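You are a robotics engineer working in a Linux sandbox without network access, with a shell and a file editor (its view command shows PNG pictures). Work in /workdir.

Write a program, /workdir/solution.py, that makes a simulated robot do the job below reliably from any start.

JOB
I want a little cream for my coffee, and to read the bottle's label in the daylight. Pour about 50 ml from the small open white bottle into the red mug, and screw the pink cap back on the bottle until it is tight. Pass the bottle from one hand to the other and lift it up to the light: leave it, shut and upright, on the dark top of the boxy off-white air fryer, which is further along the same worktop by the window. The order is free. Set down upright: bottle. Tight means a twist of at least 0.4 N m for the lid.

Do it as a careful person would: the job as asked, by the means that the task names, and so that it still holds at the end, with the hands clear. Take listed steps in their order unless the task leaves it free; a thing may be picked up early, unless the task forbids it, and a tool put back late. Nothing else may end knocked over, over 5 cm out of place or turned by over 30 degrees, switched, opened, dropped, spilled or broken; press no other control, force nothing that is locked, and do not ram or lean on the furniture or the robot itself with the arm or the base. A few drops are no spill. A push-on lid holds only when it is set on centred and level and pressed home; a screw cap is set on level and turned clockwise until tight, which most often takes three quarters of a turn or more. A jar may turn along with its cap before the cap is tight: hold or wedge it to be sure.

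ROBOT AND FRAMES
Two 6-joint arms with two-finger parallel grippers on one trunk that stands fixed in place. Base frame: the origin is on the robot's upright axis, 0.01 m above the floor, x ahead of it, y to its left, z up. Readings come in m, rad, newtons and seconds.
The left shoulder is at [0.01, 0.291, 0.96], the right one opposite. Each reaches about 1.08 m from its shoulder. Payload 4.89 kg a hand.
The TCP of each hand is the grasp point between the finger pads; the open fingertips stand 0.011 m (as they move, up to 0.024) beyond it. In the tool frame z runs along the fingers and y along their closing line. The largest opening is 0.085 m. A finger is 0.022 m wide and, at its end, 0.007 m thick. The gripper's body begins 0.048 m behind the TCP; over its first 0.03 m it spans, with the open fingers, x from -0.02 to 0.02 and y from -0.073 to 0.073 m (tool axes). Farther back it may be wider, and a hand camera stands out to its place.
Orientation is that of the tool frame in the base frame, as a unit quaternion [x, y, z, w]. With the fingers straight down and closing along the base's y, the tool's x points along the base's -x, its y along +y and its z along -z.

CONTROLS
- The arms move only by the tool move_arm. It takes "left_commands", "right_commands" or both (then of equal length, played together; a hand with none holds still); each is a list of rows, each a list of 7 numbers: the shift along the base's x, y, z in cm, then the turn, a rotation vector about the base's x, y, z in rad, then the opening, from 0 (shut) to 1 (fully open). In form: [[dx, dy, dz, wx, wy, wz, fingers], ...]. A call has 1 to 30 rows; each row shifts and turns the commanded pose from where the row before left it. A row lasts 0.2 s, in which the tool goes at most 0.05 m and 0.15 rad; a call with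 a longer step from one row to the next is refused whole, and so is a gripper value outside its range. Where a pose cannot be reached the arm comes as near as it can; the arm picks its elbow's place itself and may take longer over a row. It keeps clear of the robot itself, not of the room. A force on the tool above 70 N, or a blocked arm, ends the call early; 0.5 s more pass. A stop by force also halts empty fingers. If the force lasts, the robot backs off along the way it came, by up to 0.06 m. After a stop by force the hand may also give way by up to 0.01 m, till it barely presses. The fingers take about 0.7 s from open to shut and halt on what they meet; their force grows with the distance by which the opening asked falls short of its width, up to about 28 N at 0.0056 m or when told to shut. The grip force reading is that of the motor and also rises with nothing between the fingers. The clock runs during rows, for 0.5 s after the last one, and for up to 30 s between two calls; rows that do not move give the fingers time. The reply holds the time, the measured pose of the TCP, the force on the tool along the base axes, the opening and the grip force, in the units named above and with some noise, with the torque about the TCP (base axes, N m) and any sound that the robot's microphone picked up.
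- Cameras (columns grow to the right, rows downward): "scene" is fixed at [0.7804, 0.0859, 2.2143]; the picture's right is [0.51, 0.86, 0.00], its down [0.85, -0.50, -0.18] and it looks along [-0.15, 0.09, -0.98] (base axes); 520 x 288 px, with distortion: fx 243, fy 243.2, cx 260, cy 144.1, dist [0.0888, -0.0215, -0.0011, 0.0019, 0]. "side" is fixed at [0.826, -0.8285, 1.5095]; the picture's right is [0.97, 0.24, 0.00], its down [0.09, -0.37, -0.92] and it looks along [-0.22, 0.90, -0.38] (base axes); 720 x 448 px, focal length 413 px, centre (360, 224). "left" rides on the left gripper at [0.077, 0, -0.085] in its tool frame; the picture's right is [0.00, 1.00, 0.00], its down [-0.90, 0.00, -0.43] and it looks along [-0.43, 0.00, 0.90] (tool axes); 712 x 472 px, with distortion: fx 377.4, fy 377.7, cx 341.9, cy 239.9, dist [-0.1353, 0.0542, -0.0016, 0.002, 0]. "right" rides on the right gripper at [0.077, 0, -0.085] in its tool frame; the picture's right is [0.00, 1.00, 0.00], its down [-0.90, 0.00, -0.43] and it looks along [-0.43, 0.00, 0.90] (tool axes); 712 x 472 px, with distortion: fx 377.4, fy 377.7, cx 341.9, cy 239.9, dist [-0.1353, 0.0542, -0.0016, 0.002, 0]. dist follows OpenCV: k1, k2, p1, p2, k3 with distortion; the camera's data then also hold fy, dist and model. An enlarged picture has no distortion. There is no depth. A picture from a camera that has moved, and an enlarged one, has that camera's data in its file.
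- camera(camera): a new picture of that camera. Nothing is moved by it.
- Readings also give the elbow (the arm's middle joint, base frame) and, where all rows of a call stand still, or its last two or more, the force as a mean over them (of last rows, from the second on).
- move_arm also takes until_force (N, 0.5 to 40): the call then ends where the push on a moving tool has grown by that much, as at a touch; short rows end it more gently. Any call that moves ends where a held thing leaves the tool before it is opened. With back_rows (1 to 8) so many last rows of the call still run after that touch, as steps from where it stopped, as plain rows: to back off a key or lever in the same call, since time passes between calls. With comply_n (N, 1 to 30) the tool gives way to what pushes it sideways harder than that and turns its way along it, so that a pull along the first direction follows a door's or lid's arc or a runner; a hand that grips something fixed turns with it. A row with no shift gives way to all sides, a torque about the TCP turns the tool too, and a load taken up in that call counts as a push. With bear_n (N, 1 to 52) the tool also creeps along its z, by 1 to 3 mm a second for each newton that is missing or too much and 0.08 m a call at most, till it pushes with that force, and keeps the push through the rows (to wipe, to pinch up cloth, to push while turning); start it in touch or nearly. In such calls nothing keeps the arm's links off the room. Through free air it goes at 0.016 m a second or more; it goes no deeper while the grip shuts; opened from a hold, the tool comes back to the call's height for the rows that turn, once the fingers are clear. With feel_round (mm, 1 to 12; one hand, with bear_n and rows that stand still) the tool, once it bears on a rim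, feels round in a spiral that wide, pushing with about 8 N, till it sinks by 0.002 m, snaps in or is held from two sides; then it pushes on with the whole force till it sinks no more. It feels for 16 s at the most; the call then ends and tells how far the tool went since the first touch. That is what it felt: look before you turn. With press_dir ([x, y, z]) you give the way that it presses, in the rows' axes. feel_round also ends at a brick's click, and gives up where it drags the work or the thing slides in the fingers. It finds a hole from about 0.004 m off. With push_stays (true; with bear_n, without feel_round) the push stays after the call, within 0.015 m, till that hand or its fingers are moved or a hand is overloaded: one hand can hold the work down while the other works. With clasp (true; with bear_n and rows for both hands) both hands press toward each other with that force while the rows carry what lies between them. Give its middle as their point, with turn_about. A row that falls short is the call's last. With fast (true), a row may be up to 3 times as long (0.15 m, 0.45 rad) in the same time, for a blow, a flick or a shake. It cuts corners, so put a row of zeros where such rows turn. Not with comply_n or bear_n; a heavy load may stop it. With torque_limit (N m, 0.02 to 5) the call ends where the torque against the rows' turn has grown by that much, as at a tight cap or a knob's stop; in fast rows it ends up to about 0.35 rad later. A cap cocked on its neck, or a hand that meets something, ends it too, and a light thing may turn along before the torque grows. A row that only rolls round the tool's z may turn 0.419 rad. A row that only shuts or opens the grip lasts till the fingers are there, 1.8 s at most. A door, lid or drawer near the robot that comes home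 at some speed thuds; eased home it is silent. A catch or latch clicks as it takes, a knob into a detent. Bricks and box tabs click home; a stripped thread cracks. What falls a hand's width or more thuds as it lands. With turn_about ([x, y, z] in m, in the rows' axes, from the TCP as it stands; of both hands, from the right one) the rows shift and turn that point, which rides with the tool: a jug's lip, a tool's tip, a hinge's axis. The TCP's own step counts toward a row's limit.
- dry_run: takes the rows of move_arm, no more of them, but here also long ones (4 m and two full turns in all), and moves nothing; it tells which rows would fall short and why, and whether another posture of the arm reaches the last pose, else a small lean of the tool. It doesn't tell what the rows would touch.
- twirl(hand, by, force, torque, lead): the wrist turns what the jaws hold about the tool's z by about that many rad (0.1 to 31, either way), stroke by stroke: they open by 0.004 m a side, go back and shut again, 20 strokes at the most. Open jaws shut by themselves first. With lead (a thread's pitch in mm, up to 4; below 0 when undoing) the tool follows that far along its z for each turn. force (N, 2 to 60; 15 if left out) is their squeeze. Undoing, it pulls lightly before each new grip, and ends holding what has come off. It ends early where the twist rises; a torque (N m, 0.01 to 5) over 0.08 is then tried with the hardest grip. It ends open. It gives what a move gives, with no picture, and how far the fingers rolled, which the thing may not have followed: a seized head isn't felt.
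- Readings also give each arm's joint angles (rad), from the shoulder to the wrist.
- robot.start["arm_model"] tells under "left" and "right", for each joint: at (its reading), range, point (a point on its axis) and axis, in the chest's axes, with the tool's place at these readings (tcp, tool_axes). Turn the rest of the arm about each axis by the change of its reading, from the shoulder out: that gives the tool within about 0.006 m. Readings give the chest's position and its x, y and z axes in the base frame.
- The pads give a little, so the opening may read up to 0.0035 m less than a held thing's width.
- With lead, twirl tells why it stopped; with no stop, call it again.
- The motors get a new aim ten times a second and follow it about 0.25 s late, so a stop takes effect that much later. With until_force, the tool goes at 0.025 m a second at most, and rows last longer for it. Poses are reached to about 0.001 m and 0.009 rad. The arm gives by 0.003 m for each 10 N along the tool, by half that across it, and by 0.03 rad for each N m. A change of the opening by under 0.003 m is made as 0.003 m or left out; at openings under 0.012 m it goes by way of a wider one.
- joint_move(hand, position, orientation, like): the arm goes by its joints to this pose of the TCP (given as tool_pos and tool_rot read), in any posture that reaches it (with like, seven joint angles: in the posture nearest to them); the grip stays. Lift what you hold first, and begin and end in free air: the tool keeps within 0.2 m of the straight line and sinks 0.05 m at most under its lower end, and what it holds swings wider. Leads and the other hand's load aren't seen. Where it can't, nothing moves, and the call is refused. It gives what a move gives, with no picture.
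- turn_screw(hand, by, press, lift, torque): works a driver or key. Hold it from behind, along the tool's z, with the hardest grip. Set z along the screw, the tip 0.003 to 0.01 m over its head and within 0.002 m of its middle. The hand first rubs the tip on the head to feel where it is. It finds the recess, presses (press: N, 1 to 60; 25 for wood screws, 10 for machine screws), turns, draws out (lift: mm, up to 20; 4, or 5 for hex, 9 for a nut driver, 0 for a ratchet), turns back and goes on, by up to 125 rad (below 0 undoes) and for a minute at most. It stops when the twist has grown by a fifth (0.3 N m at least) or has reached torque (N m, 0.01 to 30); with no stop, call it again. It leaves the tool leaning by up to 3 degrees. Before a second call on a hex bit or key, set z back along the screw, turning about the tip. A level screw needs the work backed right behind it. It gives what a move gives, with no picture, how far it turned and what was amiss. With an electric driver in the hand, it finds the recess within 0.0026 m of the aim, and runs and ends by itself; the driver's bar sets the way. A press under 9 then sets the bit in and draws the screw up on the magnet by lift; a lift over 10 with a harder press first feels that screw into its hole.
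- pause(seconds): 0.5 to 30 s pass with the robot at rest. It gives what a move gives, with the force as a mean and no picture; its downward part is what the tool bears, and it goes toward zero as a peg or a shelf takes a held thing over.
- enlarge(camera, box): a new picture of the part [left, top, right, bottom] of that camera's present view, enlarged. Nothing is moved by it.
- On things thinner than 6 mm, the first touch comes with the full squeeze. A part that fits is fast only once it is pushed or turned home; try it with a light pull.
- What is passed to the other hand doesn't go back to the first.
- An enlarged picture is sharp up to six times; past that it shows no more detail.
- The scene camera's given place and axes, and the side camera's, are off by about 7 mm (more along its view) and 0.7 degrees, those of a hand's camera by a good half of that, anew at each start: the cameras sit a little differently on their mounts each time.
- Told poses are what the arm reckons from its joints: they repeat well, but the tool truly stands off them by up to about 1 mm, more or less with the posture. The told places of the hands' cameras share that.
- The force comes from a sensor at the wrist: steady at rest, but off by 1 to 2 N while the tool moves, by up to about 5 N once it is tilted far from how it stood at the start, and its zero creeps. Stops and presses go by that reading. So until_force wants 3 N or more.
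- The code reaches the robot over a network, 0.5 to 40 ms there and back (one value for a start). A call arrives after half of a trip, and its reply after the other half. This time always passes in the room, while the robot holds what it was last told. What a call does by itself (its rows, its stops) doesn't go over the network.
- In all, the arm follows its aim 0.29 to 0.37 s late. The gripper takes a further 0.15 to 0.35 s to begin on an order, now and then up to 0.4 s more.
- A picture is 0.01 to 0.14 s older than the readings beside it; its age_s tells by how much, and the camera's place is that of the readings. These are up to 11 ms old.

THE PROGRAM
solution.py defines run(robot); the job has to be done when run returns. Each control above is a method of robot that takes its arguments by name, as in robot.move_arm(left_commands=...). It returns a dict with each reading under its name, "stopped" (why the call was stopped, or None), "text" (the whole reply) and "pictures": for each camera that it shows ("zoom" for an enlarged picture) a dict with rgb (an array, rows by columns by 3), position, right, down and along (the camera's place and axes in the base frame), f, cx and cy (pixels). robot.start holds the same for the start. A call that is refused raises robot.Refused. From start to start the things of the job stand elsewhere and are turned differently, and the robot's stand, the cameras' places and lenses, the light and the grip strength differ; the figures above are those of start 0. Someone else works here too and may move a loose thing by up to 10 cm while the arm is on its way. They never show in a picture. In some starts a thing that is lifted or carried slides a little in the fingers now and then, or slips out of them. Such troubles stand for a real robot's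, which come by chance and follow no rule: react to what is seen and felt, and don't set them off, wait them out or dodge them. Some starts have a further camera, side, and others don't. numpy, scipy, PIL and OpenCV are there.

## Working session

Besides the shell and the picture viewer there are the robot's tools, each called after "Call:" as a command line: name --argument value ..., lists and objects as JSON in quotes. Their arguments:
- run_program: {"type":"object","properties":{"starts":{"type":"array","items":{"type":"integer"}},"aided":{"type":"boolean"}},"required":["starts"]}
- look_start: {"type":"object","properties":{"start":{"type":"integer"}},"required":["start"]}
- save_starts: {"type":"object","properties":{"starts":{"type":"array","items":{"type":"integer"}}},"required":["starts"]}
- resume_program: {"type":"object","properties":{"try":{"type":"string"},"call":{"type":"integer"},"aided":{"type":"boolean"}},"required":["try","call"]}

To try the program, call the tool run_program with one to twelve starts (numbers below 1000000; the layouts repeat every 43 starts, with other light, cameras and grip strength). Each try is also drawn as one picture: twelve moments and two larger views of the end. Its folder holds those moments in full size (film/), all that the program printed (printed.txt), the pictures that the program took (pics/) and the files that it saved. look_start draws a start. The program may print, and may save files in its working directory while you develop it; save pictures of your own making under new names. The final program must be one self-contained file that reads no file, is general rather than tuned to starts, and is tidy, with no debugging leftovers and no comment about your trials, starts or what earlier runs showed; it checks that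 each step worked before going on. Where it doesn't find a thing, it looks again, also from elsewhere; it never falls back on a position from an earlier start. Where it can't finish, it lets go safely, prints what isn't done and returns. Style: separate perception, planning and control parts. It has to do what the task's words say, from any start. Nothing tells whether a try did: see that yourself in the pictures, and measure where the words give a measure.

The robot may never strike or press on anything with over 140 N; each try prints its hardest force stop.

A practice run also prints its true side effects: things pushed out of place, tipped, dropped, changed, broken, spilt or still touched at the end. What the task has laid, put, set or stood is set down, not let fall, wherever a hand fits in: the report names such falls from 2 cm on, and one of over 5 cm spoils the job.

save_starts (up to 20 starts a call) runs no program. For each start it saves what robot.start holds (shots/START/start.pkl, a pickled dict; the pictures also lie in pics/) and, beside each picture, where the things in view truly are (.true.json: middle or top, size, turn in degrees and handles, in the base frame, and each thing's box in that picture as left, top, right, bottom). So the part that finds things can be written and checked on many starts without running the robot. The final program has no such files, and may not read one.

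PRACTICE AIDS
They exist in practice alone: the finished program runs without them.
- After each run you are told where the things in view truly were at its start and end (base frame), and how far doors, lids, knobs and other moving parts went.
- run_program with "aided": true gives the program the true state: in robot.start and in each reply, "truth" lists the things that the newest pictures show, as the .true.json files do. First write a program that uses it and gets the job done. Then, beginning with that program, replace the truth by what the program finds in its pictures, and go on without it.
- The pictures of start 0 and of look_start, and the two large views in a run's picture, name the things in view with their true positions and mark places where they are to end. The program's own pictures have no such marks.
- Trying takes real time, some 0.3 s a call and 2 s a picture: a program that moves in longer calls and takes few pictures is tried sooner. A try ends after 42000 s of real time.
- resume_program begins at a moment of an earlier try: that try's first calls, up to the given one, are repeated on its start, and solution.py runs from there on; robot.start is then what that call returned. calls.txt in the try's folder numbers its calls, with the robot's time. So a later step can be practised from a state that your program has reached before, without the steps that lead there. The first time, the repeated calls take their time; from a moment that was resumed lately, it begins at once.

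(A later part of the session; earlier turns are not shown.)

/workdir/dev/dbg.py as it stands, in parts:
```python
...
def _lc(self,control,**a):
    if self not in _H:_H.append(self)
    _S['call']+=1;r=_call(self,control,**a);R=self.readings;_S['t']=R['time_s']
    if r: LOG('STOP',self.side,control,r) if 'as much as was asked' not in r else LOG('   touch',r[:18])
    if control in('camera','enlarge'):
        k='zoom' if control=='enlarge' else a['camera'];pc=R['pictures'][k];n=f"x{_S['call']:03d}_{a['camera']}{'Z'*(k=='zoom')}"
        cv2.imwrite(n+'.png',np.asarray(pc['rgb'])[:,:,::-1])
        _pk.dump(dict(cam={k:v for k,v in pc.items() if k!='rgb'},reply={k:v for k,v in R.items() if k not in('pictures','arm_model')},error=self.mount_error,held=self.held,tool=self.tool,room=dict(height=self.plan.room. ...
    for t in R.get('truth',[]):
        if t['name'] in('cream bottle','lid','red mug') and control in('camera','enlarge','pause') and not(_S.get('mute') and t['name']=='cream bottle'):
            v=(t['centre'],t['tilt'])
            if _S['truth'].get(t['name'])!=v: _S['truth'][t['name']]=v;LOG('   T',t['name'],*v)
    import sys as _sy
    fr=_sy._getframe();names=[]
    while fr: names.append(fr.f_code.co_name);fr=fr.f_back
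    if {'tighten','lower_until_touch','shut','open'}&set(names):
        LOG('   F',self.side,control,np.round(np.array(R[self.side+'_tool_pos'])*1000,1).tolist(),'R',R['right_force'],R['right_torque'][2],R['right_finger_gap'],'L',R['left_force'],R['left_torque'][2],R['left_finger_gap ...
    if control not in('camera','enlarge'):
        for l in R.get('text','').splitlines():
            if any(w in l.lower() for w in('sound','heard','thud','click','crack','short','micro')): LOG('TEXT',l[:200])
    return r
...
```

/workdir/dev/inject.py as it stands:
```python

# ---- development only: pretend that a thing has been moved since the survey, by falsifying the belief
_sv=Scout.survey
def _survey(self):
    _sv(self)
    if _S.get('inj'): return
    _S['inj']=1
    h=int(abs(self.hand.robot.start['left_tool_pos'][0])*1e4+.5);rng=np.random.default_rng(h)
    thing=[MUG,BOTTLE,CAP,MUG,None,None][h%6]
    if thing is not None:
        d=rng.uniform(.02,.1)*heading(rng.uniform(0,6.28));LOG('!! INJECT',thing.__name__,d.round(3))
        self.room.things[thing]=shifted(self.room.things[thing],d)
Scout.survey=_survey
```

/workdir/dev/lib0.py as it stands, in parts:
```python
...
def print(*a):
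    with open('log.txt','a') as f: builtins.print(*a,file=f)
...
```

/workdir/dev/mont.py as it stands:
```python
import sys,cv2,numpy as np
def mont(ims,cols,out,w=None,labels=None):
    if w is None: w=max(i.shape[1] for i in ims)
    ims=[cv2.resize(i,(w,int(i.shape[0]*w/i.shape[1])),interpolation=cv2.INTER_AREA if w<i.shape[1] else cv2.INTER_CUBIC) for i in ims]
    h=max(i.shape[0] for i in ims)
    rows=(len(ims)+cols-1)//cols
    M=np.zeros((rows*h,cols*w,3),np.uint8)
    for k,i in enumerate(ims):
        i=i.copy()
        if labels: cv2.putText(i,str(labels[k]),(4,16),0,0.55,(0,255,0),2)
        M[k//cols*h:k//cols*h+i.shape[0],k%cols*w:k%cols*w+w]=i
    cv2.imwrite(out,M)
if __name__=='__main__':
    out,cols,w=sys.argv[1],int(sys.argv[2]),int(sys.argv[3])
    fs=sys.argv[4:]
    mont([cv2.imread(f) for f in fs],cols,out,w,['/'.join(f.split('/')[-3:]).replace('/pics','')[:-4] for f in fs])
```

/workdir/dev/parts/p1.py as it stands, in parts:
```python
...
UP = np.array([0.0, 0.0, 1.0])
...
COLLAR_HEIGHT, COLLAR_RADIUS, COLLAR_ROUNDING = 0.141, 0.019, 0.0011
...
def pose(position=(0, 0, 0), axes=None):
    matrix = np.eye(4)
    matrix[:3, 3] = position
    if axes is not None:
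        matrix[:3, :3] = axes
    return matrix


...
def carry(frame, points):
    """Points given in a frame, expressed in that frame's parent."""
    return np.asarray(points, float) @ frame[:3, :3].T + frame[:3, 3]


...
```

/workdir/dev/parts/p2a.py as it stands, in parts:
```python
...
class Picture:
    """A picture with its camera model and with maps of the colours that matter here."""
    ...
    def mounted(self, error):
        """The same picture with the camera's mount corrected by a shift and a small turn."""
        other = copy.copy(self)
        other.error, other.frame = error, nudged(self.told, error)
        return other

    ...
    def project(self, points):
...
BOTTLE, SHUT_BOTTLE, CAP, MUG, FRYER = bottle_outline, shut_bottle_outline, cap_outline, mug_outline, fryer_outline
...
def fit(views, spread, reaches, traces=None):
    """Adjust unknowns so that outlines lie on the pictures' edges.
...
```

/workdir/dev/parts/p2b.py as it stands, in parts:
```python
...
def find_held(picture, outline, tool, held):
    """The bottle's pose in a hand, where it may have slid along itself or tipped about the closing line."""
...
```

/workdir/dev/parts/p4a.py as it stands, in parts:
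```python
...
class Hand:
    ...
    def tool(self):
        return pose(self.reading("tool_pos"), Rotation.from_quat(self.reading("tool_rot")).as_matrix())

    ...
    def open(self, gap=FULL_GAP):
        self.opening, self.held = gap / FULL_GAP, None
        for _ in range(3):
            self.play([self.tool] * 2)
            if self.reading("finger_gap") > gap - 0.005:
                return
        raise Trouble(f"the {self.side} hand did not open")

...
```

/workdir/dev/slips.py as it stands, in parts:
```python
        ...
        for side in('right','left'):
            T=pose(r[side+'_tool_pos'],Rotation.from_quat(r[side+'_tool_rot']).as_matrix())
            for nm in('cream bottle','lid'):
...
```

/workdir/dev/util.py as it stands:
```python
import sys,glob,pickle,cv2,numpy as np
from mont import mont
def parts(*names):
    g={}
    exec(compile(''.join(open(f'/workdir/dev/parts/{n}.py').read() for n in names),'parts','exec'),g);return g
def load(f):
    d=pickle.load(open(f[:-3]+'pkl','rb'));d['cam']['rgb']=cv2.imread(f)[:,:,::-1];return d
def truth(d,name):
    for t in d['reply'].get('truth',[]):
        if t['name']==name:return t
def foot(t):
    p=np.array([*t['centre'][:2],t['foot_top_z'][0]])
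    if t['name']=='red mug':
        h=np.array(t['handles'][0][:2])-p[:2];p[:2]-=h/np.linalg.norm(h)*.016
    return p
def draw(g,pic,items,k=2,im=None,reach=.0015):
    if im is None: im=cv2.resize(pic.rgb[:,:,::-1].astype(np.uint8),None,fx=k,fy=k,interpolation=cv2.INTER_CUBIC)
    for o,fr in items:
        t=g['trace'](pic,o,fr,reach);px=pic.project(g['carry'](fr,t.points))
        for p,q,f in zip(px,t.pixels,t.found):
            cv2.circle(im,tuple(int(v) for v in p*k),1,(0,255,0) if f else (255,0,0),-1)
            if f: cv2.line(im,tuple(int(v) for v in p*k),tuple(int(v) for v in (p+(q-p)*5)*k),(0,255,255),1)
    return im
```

View /workdir/runs/020_start497/film.png

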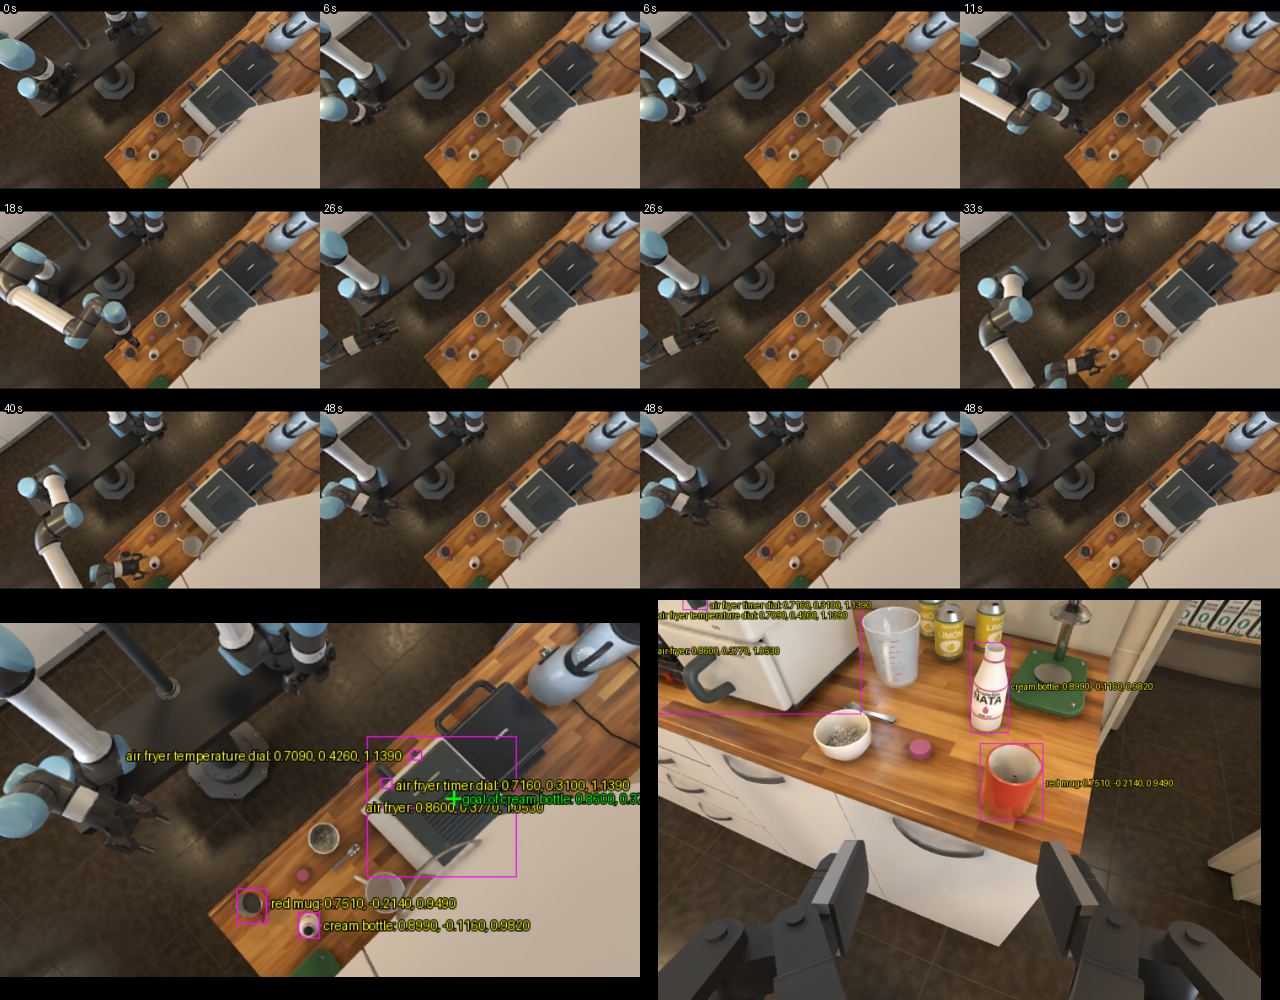

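```bash
cd /workdir
python3 dev/summ.py 020 | cut -c1-260 | grep -v '^    \[12|.*mug_outline \[-0.038\|STOP'; nproc; cat > dev/t_held2.py <<'EOF'
from util import *
from multiprocessing import Pool
g=parts('p1','p2a','p2b','p3a','p3b');globals().update({k:v for k,v in g.items() if not k.startswith('__')})
def one(f):
    d=load(f);side='left' if 'left' in f else 'right';t=truth(d,'cream bottle');R=d['reply']
    H=[(s,h) for s,h in d['helds'].items() if h is not None and abs(h[2,2])<.7]
    if not H or t is None: return None
    s,held=H[0];tool=pose(R[s+'_tool_pos'],Rotation.from_quat(R[s+'_tool_rot']).as_matrix());pic=Picture(d['cam']).mounted(d['error'])
    l=truth(d,'lid');shut=l is not None and np.linalg.norm(np.subtract(l['centre'],t['centre']))<.08 or (s=='left' and int(f.split('/x')[1][:3])>150)
    if s!=side: return None
    r=find_held(pic,SHUT_BOTTLE if shut else BOTTLE,tool,held)
    err=np.linalg.norm(carry(tool@r.frame,.079*UP)-t['centre'])*1000
    v=lambda h:pic.project(carry(tool@h,COLLAR_HEIGHT*UP))[1]
    return f,s,r.quality,err,v(held),v(r.frame),t['tilt']
if __name__=='__main__':
    F=[f for f in sorted(glob.glob('runs/020_*/x*t.png')+glob.glob('runs/019_*/x*left.png')) if '479' not in f]
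    O=[o for o in Pool(4).map(one,F) if o];pickle.dump(O,open('/tmp/O.pk','wb'))
    for s in('left','right'):
        A=np.array([o[2:] for o in O if o[1]==s]);print(s,len(A));print(np.percentile(A,[0,2,10,50,90,98,100],axis=0).T.round(2))
EOF
OMP_NUM_THREADS=1 python3 dev/t_held2.py 2>&1 | tail -14
```

```text
== 020_start479 L6 79.6:- 80.1:0 81.3:17 81.9:26 82.5:35 82.7:38 83.0:42 83.2:44 83.3:43 83.6:48 69.6:47 69.6:47 69.6:48 | mugq 0.42 grip 79.0 79.1
   q fryer 0.56 bottle 0.87 cap 0.65 mug 0.87 neck 0.71 hcap 0.70 end 0.80 touch 26 4 19 4 22 4 twist 0.61@4.60
    [16] TEXT right hand out of reach, approached as far as the arm can: row 12 (row 12: the arm would meet the ro ; [18] TEXT right hand out of reach, approached as far as the arm can: row 1 (row 1: the arm would meet the robo ; [21] !! INJECT cap_outline [-0
== 020_start490 L17 79.6:- 80.1:13 81.2:15 82.4:29 82.7:32 83.2:40 83.3:44 83.5:48 69.5:50 69.5:51 69.5:51 | mugq 0.36 grip 77.8 77.4
   q fryer 0.97 bottle 0.06 cap 0.96 mug 0.87 neck 0.80 hcap 0.81 end 0.90 touch 20 6 26 4 twist 0.73@4.74
    [12] !! INJECT bottle_outline [0.021 0.066 0.   ] ; [17] confirm bottle -> False ; [17] close_in -> False ; [17] >> start_over
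== 020_start493 L20 80.8:10 81.9:22 82.5:33 82.7:37 83.0:44 83.2:48 69.2:51 69.2:51 69.2:48 | mugq 0.41 grip 77.6 77.7
   q fryer 1.00 bottle 0.93 cap 0.98 mug 0.06 neck 0.76 hcap 0.85 end 0.95 touch 18 5 26 4 twist 0.62@4.60
    [12] !! INJECT mug_outline [-0.008 -0.089  0.   ] ; [33] >> seek_mug
== 020_start494 L21 80.8:6 82.0:23 82.4:30 82.9:40 83.0:43 83.2:42 83.5:45 83.6:49 69.6:48 69.6:48 69.6:49 | mugq 0.43 grip 77.3 77.4
   q fryer 0.89 bottle 0.96 cap 0.98 mug 0.83 neck 0.73 hcap 0.91 end 0.95 touch 19 5 23 4 twist 0.75@4.67
== 020_start495 L22 80.8:13 81.7:18 82.7:35 82.9:40 83.0:40 83.4:44 83.5:52 69.5:52 69.5:52 69.5:52 | mugq 0.41 grip 77.9 77.6
   q fryer 1.00 bottle 0.96 cap 0.98 mug 0.89 neck 0.83 hcap 0.83 end 0.93 touch 18 5 25 4 twist 0.61@4.60
== 020_start496 L23 80.8:12 81.8:21 82.6:32 82.8:35 83.2:41 83.3:42 83.6:46 83.7:46 83.9:52 69.9:55 69.9:54 69.9:56 | mugq 0.44 grip 80.4 80.1
   q fryer 1.00 bottle 0.90 cap 0.00 mug 0.88 neck 0.84 hcap 0.77 end 0.93 touch 9 15 5 26 5 twist 0.63@4.60
    [12] !! INJECT cap_outline [-0.02  -0.071  0.   ] ; [120] confirm cap -> False ; [120] close_in -> False ; [129] fetch -> False
== 020_start497 L24  | mugq  grip
   q fryer 0.89 bottle 0.87 cap  mug  neck hcap  end touch twist
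== 020_start498 L25 80.8:16 81.5:21 82.4:43 68.4:36 68.4:36 68.4:35 82.4:40 82.6:44 82.7:48 68.7:54 68.7:52 68.7:55 | mugq 0.45 grip 78.6 78.7
   q fryer 0.94 bottle 0.93 cap 1.00 mug 0.04 neck 0.86 hcap 0.80 end touch 18 5 twist 0.63@4.60
    [12] !! INJECT mug_outline [0.036 0.072 0.   ] ; [33] >> seek_mug ; [186] !! set_down nothing was felt under the bottle ; [186] !! stand_on_fryer nothing was felt under the bottle ; [186] !! work nothing was felt under the bottle ; [188] >> put_back ; [192
== 020_start499 L26  | mugq  grip
   q fryer 0.94 bottle 0.96 cap  mug  neck hcap  end touch twist
    [12] !! INJECT mug_outline [ 0.013 -0.095  0.   ] ; [20] !! close_in the right hand did not reach a pose ; [20] !! work the right hand did not reach a pose
== 020_start500 L27 80.8:13 81.7:20 82.6:33 82.7:37 83.0:41 83.2:44 83.4:46 83.5:- 69.5:44 69.5:45 69.5:44 83.5:- 84.0:- 70.0:- 70.0:- 70.0:- | mugq 0.46 grip 77.5 77.4
   q fryer 0.97 bottle 0.96 cap 0.98 mug 0.89 neck 0.80 hcap 0.87 end 0.93 touch 19 5 24 4 twist 0.62@4.60
== 020_start501 L28 80.8:9 82.0:23 82.5:30 82.9:35 83.3:39 83.6:44 83.7:47 83.9:51 69.9:52 69.9:52 69.9:52 | mugq 0.45 grip 77.9 78.4
   q fryer 1.00 bottle 0.96 cap 0.00 mug 0.89 neck 0.78 hcap 0.78 end 0.93 touch 19 5 26 4 twist 0.65@4.60
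    [12] !! INJECT cap_outline [ 0.047 -0.04   0.   ] ; [117] confirm cap -> False ; [117] close_in -> False ; [126] fetch -> False
== 020_start502 L29 80.8:15 81.6:23 82.2:35 82.4:38 82.7:42 82.9:47 68.9:48 68.9:48 68.9:48 | mugq 0.45 grip 78.6 78.4
   q fryer 1.00 bottle 0.00 cap 1.00 mug 0.86 neck 0.62 hcap 0.79 end 0.91 touch 18 5 25 4 twist 0.64@4.60
    [12] !! INJECT bottle_outline [-0.066  0.065  0.   ] ; [17] confirm bottle -> False ; [17] close_in -> False ; [17] >> start_over
2
   2.4876e+02]
 [ 0.0000e+00  0.0000e+00  0.0000e+00  5.0000e-01  1.0000e+00  1.4000e+01
   1.4000e+01]]
right 258
[[6.9000e-01 7.9000e-01 8.6000e-01 9.3000e-01 9.6000e-01 9.8000e-01
  9.9000e-01]
 [1.5000e-01 2.7000e-01 4.9000e-01 9.6000e-01 1.5300e+00 1.8500e+00
  2.1100e+00]
 [1.2605e+02 1.2879e+02 1.3065e+02 1.4689e+02 1.6609e+02 1.6845e+02
  1.7010e+02]
 [1.2923e+02 1.2936e+02 1.3170e+02 1.4680e+02 1.6696e+02 1.6746e+02
  1.6875e+02]
 [0.0000e+00 0.0000e+00 0.0000e+00 7.1000e+01 8.3000e+01 8.4000e+01
  8.4000e+01]]
```

```bash
cd /workdir; wc -l dev/parts/*; cat dev/build.sh; cat dev/ed.py
```

```text
  113 dev/parts/p1.py
  252 dev/parts/p2a.py
  164 dev/parts/p2b.py
   84 dev/parts/p3a.py
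  308 dev/parts/p3b.py
  169 dev/parts/p4a.py
  286 dev/parts/p4b.py
  320 dev/parts/p4c.py
 1696 total
#!/bin/bash
# build.sh [final] [extra files]
cd /workdir
python3 - "$@" <<'PY'
import sys,glob
s='\n\n\n'.join(open(f).read().strip('\n') for f in sorted(glob.glob('dev/parts/p*.py')))+'\n'
if sys.argv[1:2]!=['final']: s+=''.join(open(f).read() for f in ['dev/dbg.py']+sys.argv[1:])
open('solution.py','w').write(s);compile(s,'s','exec');exec(s,{})
PY
def sub(f,a,b):
    f=f if '/' in f else f'/workdir/dev/parts/{f}.py'
    s=open(f).read(); assert s.count(a)==1,(f,s.count(a),a); open(f,'w').write(s.replace(a,b))
def span(f,a,b,new):
    """replace from start of a up to start of b (None = end)"""
    f=f if '/' in f else f'/workdir/dev/parts/{f}.py'
    s=open(f).read(); assert s.count(a)==1,(f,s.count(a),a); i=s.index(a); j=len(s) if b is None else s.index(b,i+1); open(f,'w').write(s[:i]+new+s[j:])
```

```bash
cd /workdir; cat dev/parts/p1* dev/parts/p2a*
```

```text
"""Pour 50 ml of cream into the mug, pass the bottle to the other hand, screw its cap on and
stand it on the air fryer.

The file has four parts: geometry, perception, planning and control. Poses are 4 x 4 matrices
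in the base frame; a thing's own frame has its origin in the middle of its foot and z up.
"""
import copy
from collections import namedtuple

import cv2
import numpy as np
from scipy import ndimage
from scipy.spatial import cKDTree
from scipy.spatial.transform import Rotation

# ======================================================================================
# Geometry
# ======================================================================================

UP = np.array([0.0, 0.0, 1.0])
DEG = np.pi / 180

# Sizes of the things in m; a profile lists (height, radius).
BOTTLE_HEIGHT, BOTTLE_RADIUS, NECK_RADIUS, HEEL_ROUNDING = 0.158, 0.030, 0.016, 0.005
BOTTLE_PROFILE = ((0.0, 0.025), (0.006, BOTTLE_RADIUS), (0.0925, BOTTLE_RADIUS),
                  (0.138, NECK_RADIUS), (BOTTLE_HEIGHT, NECK_RADIUS))
COLLAR_HEIGHT, COLLAR_RADIUS, COLLAR_ROUNDING = 0.141, 0.019, 0.0011
CAP_HEIGHT, CAP_RADIUS, CAP_ROUNDING = 0.016, 0.0188, 0.0023
CAP_RESTING, CAP_HOME = 0.1475, 0.145  # heights of its lower edge on the bottle, loose and screwed down
CAP_PROFILE = ((0.0, CAP_RADIUS), (CAP_HEIGHT, CAP_RADIUS))
MUG_HEIGHT, MUG_RADIUS, MUG_BORE, MUG_FLOOR = 0.092, 0.040, 0.036, 0.008
MUG_PROFILE = ((0.0, MUG_RADIUS), (MUG_HEIGHT, MUG_RADIUS))
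HANDLE_HEIGHT, HANDLE_REACH = 0.080, 0.073
HANDLE_LINE = np.array([(0.05, 0, 0.073), (0.056, 0, 0.073), (0.063, 0, 0.071), (0.067, 0, 0.062),
                        (0.067, 0, 0.05), (0.067, 0, 0.038)])
FRYER_HEIGHT, FRYER_SLAB = 0.300, 0.012
FRYER_BODY, FRYER_TOP = (0.140, 0.130), (0.125, 0.115)  # half the depth, half the width
WORKTOP_HEIGHT = 0.90  # the kitchen standard, as a first guess until it is measured
HEADROOM = 0.60  # from a worktop up to its wall cupboards


def unit(v):
    v = np.asarray(v, float)
    return v / np.maximum(np.linalg.norm(v, axis=-1, keepdims=True), 1e-12)


def heading(azimuth):
    return np.stack([np.cos(azimuth), np.sin(azimuth), np.zeros_like(azimuth)], axis=-1)


def azimuth_of(v):
    return float(np.arctan2(v[1], v[0]))


def turn(rotvec):
    return Rotation.from_rotvec(rotvec).as_matrix()


def pose(position=(0, 0, 0), axes=None):
    matrix = np.eye(4)
    matrix[:3, 3] = position
    if axes is not None:
        matrix[:3, :3] = axes
    return matrix


def inverse(frame):
    return pose(-frame[:3, :3].T @ frame[:3, 3], frame[:3, :3].T)


def carry(frame, points):
    """Points given in a frame, expressed in that frame's parent."""
    return np.asarray(points, float) @ frame[:3, :3].T + frame[:3, 3]


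def shifted(frame, shift):
    return pose(shift) @ frame


def nudged(frame, change):
    """A pose moved by a shift and a rotation vector in its own axes."""
    return frame @ pose(change[:3], turn(change[3:]))


def backed(tool, distance):
    """The tool pose drawn back along its fingers."""
    return tool @ pose((0, 0, -distance))


def difference(start, end):
    """The shift and the rotation vector that lead from one pose to another."""
    return end[:3, 3] - start[:3, 3], Rotation.from_matrix(end[:3, :3] @ start[:3, :3].T).as_rotvec()


def between(start, end, step, angle):
    """Evenly spaced poses on the straight way to the end pose, which is included."""
    shift, rotvec = difference(start, end)
    count = int(max(1, np.ceil(np.linalg.norm(shift) / step), np.ceil(np.linalg.norm(rotvec) / angle)))
    return [pose(start[:3, 3] + shift * k / count, turn(rotvec * k / count) @ start[:3, :3])
            for k in range(1, count + 1)]


def pointing(azimuth, pitch, roll=0.0):
    """Tool axes with the fingers along an azimuth and pitched down; unrolled, the camera is on top."""
    z = np.cos(pitch) * heading(azimuth) - np.sin(pitch) * UP
    y = heading(azimuth - np.pi / 2)
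    return np.column_stack([np.cross(y, z), y, z]) @ turn(roll * UP)


def swing(start, end):
    """The least rotation that takes one direction into another."""
    axis = np.cross(start, end)
    return turn(unit(axis) * np.arctan2(np.linalg.norm(axis), start @ end))
# ======================================================================================
# Perception: pictures, outlines of the things, and fitting the one to the other
# ======================================================================================

LIGHT, PINK, RED, DARK = range(4)
MOUNT_SPREAD = np.repeat([0.004, 0.4 * DEG], 3)  # how far a hand camera may sit from its told place
Edges = namedtuple("Edges", "points tangents outward colours")
Trace = namedtuple("Trace", "points normals pixels found noise expected")
Sighting = namedtuple("Sighting", "frame quality")


def ramp(value, low, high):
    return np.clip((value - low) / (high - low), 0, 1)


def sample(image, pixels):
    """The image's values at any array of pixel places; zero outside it."""
    flat = np.clip(pixels.reshape(-1, 2) - 0.5, -9, 9000).astype(np.float32)
    padded = np.zeros((-(-len(flat) // 512) * 512 or 512, 2), np.float32)
    padded[:len(flat)] = flat
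    values = cv2.remap(image, padded.reshape(-1, 512, 2), None, cv2.INTER_LINEAR)
    return values.reshape(len(padded), -1)[:len(flat)].reshape(pixels.shape[:-1] + image.shape[2:])


class Picture:
    """A picture with its camera model and with maps of the colours that matter here."""

    def __init__(self, data):
        self.rgb = np.asarray(data["rgb"], np.float32)
        self.size = np.array(self.rgb.shape[1::-1])
        self.focal = np.array([data["f"], data.get("fy", data["f"])])
        self.centre = np.array([data["cx"], data["cy"]])
        self.dist = np.asarray(data.get("dist", np.zeros(5)), float)
        axes = np.column_stack([data["right"], data["down"], data["along"]])
        self.told = self.frame = pose(data["position"], Rotation.from_matrix(axes).as_matrix())
        self.error = np.zeros(6)
        r, g, b = np.moveaxis(np.log(cv2.GaussianBlur(self.rgb, (0, 0), 0.6) + 12), -1, 0)
        ruddy, bluish = r - g + 0.5 * (b - g), b - g + 0.5 * (r - g)
        light = np.minimum(np.minimum(r, g), b) / 0.4
        pink = ramp(np.minimum(np.minimum(ruddy, bluish), r - g), 0.08, 0.40) * ramp(b - g, -0.1, 0.08)
        red = ramp(np.minimum(ruddy, r - g), 0.22, 0.55) * ramp(g - b, -0.22, -0.08)
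        self.colours = np.dstack([light, pink, red, (b - 2 * r) / 0.6]).astype(np.float32)
        wood = (r - g > 0.15) & (r - b > 0.55) & (ruddy < 0.45) & (ruddy > -0.22)
        patches, _ = ndimage.label(cv2.erode(wood.astype(np.uint8), np.ones((5, 5), np.uint8)))
        self.wood = ((patches > 0) & (np.bincount(patches.ravel())[patches] > 0.01 * patches.size)).astype(np.uint8)

    def mounted(self, error):
        """The same picture with the camera's mount corrected by a shift and a small turn."""
        other = copy.copy(self)
        other.error, other.frame = error, nudged(self.told, error)
        return other

    @property
    def eye(self):
        return self.frame[:3, 3]

    def project(self, points):
        local = carry(inverse(self.frame), points)
        depth = np.maximum(local[..., 2], 1e-4)
        x, y = np.clip(local[..., 0] / depth, -9, 9), np.clip(local[..., 1] / depth, -9, 9)
        k1, k2, p1, p2, k3 = self.dist
        r2 = x * x + y * y
        gain = 1 + r2 * (k1 + r2 * (k2 + r2 * k3))
        bent = np.stack([x * gain + 2 * p1 * x * y + p2 * (r2 + 2 * x * x),
                         y * gain + 2 * p2 * x * y + p1 * (r2 + 2 * y * y)], axis=-1)
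        return self.centre + self.focal * bent

    def shows(self, pixels, margin=1.0):
        return np.all((pixels > margin) & (pixels < self.size - margin), axis=-1)

    def scale_at(self, point):
        """Pixels per metre at a point."""
        return self.focal[0] / max((point - self.eye) @ self.frame[:3, 2], 0.03)


def bead(eye, radius, height, rounding, facing, colour, count=48):
    """The contour of a rounded circular edge. `facing` spans its normals: 0 is outward, 90 up."""
    radial = heading(np.linspace(0, 2 * np.pi, count, endpoint=False))
    centres, tangents = radius * radial + height * UP, np.cross(UP, radial)
    normals = unit(np.cross(tangents, centres - eye))
    normals *= np.sign(np.sum(normals * radial, axis=1))[:, None]
    rise = np.arcsin(np.clip(normals[:, 2], -1, 1)) / DEG
    keep = (rise >= facing[0]) & (rise <= facing[1])
    return Edges((centres + rounding * normals)[keep], tangents[keep], normals[keep], np.full(keep.sum(), colour))


def inner_rim(eye, radius, height, colour, count=48):
    """The inner border of a coloured ring."""
    edges = bead(eye, radius, height, 0.0, (-90, 90), colour, count)
    return edges._replace(outward=-edges.outward)


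def flanks(eye, low, high, colour, count):
    """The two straight contours of a cone or cylinder between two (height, radius) places."""
    slope = (high[1] - low[1]) / (high[0] - low[0])
    share = (low[1] + slope * (eye[2] - low[0])) / max(np.hypot(eye[0], eye[1]), 1e-6)
    sides = np.array([-1, 1]) * np.arccos(share) if abs(share) < 1 else np.zeros(0)
    radial = heading(np.repeat(azimuth_of(eye) + sides, count))
    heights = np.tile(np.linspace(low[0], high[0], count + 2)[1:-1], len(sides))[:, None]
    points = radial * (low[1] + slope * (heights - low[0])) + heights * UP
    return Edges(points, unit(slope * radial + UP), unit(radial - slope * UP), np.full(len(points), colour))


def joined(*parts):
    return Edges(*(np.concatenate(column) for column in zip(*parts)))


def chosen(edges, which):
    return Edges(*(column[which] for column in edges))


def hidden(points, eye, profile, margin):
    """Which points lie behind a turned body, grown by a margin; all in the body's frame."""
    heights, radii = np.transpose(profile)
    along = np.concatenate([np.arange(0.001, 0.03, 0.001), np.arange(0.03, 0.25, 0.003)])
    way = points[:, None] + unit(eye - points)[:, None] * along[:, None]
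    radius = np.interp(way[..., 2], heights, radii + margin, left=-1, right=-1)
    return np.any(np.hypot(way[..., 0], way[..., 1]) < radius, axis=1)


def bottle_outline(eye):
    _, heel, shoulder, throat, mouth = BOTTLE_PROFILE
    edges = joined(flanks(eye, heel, shoulder, LIGHT, 16), flanks(eye, shoulder, throat, LIGHT, 10),
                   flanks(eye, throat, mouth, LIGHT, 3),
                   bead(eye, BOTTLE_RADIUS - HEEL_ROUNDING, HEEL_ROUNDING, HEEL_ROUNDING, (-90, 0), LIGHT, 24),
                   bead(eye, NECK_RADIUS, BOTTLE_HEIGHT, 0.0, (0, 90), LIGHT, 16),
                   bead(eye, COLLAR_RADIUS - COLLAR_ROUNDING, COLLAR_HEIGHT, COLLAR_ROUNDING, (-90, 90), PINK),
                   inner_rim(eye, NECK_RADIUS, COLLAR_HEIGHT + COLLAR_ROUNDING, PINK))
    return chosen(edges, ~hidden(edges.points, eye, BOTTLE_PROFILE, -0.0003))


def cap_outline(eye):
    return joined(flanks(eye, (0.0, CAP_RADIUS), (CAP_HEIGHT, CAP_RADIUS), PINK, 3),
                  bead(eye, CAP_RADIUS - CAP_ROUNDING, CAP_HEIGHT - CAP_ROUNDING, CAP_ROUNDING, (0, 90), PINK),
                  bead(eye, CAP_RADIUS, 0.0, 0.0, (-90, 0), PINK))


def shut_bottle_outline(eye):
    lift = CAP_HOME * UP
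    body, cap = bottle_outline(eye), cap_outline(eye - lift)
    return joined(chosen(body, ~hidden(body.points - lift, eye - lift, CAP_PROFILE, 0.001)),
                  cap._replace(points=cap.points + lift))


def mug_outline(eye):
    return joined(flanks(eye, (MUG_HEIGHT / 2, MUG_RADIUS), (MUG_HEIGHT, MUG_RADIUS), RED, 6),
                  bead(eye, MUG_RADIUS, MUG_HEIGHT, 0.0, (0, 90), RED, 60),
                  inner_rim(eye, MUG_BORE, MUG_HEIGHT, RED, 72))


def fryer_outline(eye):
    """The border of the dark slab on top of the fryer, whose x runs from its front to its back."""
    outward = heading(np.repeat(np.arange(4) * np.pi / 2, 9))
    tangents = np.cross(UP, outward)
    border = (outward + tangents * np.tile(np.linspace(-0.8, 0.8, 9), 4)[:, None]) * (*FRYER_TOP, 0)
    facing = np.sum((eye - border) * outward, axis=1) > 0
    border[:, 2] = FRYER_HEIGHT - np.where(facing, FRYER_SLAB, 0.002)
    return Edges(border, tangents, outward, np.full(len(border), DARK))


# A thing goes by its outline.
BOTTLE, SHUT_BOTTLE, CAP, MUG, FRYER = bottle_outline, shut_bottle_outline, cap_outline, mug_outline, fryer_outline


def image_normals(picture, frame, edges):
    """The edges' places in the picture and the directions there that lead out of the thing."""
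    pixels = picture.project(carry(frame, edges.points))
    along = picture.project(carry(frame, edges.points + 1e-4 * edges.tangents)) - pixels
    out = picture.project(carry(frame, edges.points + 1e-4 * edges.outward)) - pixels
    normals = unit(along[:, ::-1] * (1, -1))
    return pixels, normals * np.sign(np.sum(normals * out, axis=1))[:, None]


def trace(picture, outline, frame, reach):
    """Seek the real edge across each point of the outline, no farther off than `reach` metres."""
    edges = outline(carry(inverse(frame), picture.eye))
    pixels, normals = image_normals(picture, frame, edges)
    inside = picture.shows(pixels, 4)
    points, pixels, normals, colours = edges.points[inside], pixels[inside], normals[inside], edges.colours[inside]
    scale = picture.scale_at(carry(frame, edges.points.mean(axis=0)))
    span, side = int(2 * max(2.5, reach * scale)), int(2 * np.clip(0.0008 * scale, 1.5, 4))
    offsets = 0.5 * np.arange(-span - side, span + side + 1)
    places = pixels[:, None] + normals[:, None] * offsets[:, None]
    rows = np.arange(len(points))
    rgb, colour = sample(picture.rgb, places), sample(picture.colours, places)[rows, :, colours]
    valid = picture.shows(places)
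    slope = np.linalg.norm(ndimage.gaussian_filter1d(rgb, 1.5, axis=1, order=1), axis=2)[:, side:-side]
    match = np.clip(colour[:, :-2 * side] - colour[:, 2 * side:], 0, 1) * valid[:, :-2 * side] * valid[:, 2 * side:]
    offsets = offsets[side:-side]
    peaks = np.zeros_like(slope, bool)
    peaks[:, 1:-1] = (slope[:, 1:-1] >= slope[:, :-2]) & (slope[:, 1:-1] > slope[:, 2:])
    score = peaks * (match > 0.2) * match * np.sqrt(slope) * np.exp(-0.7 * (2 * offsets / span) ** 2)
    best = np.clip(score.argmax(axis=1), 1, len(offsets) - 2)
    before, at, after = (slope[rows, best + k] for k in (-1, 0, 1))
    fine = 0.25 * (after - before) / np.maximum(2 * at - before - after, 1e-6)
    return Trace(points, normals, pixels + normals * (offsets[best] + fine)[:, None], score[rows, best] > 0.3,
                 noise=0.4 + 0.0001 * scale, expected=max(len(points), 0.6 * len(edges.points)))


def fit(views, spread, reaches, traces=None):
    """Adjust unknowns so that outlines lie on the pictures' edges.

    `views` maps the unknowns to a list of (picture, outline, pose); they start at zero and are
    expected within `spread`. Edges are sought anew for each reach, after any `traces` given.
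    Gives the unknowns, and for each view the share of the outline that lies on an edge.
    """
    def misses(x):
        return [np.sum((picture.project(carry(frame, t.points)) - t.pixels) * t.normals, axis=1)[t.found] / t.noise
                for (picture, _, frame), t in zip(views(x * spread), traces)]

    def improved(x, tolerances):
        for tolerance in tolerances:
            miss = np.concatenate(misses(x))
            slopes = np.column_stack([np.concatenate(misses(x + 1e-3 * e)) - miss for e in np.eye(len(x))]) / 1e-3
            weighted = slopes.T / (1 + (miss / tolerance) ** 2) ** 2 / 4
            x = x - np.linalg.solve(weighted @ slopes + np.eye(len(x)), weighted @ miss + x)
        return x

    x = improved(np.zeros(len(spread)), (100, 20, 8, 4) if traces else ())
    for reach in reaches:
        traces = [trace(*view, reach) for view in views(x * spread)]
        x = improved(x, (8, 4, 2) if reach > reaches[-1] else (2, 1.2, 1.2))
    return x * spread, [np.sum(np.abs(miss) < 2.2) / t.expected for miss, t in zip(misses(x), traces)]


def refine(picture, outline, frame, spread, reach):
    """A thing's pose fitted to a picture. `spread` holds shifts and turns in the thing's own axes."""
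    x, shares = fit(lambda x: [(picture, outline, nudged(frame, x))], spread, (reach, reach / 2, reach / 4))
    return Sighting(nudged(frame, x), shares[0])


def contrast(picture, outline, frame, shifts, width):
    """For each shift of a pose, how well the colours on the outline's two sides agree with the thing."""
    edges = outline(carry(inverse(frame), picture.eye))
    if not len(edges.points):
        return np.zeros(len(shifts))
    edges = chosen(edges, slice(None, None, 1 + len(edges.points) // 70))
    _, normals = image_normals(picture, frame, edges)
    points = carry(frame, edges.points)
    pixels = picture.project(points + shifts[:, None])
    across = normals * max(1.2, width * picture.scale_at(points.mean(axis=0)))
    step = sample(picture.colours, pixels - across) - sample(picture.colours, pixels + across)
    seen = picture.shows(pixels - across) & picture.shows(pixels + across)
    return np.mean(np.clip(step[:, np.arange(len(points)), edges.colours], -0.3, 1) * seen, axis=1)


def square(reach, step):
    """Level shifts that cover a square."""
    line = np.arange(-round(reach / step), round(reach / step) + 1) * step
    return np.array([(x, y, 0.0) for x in line for y in line])
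```

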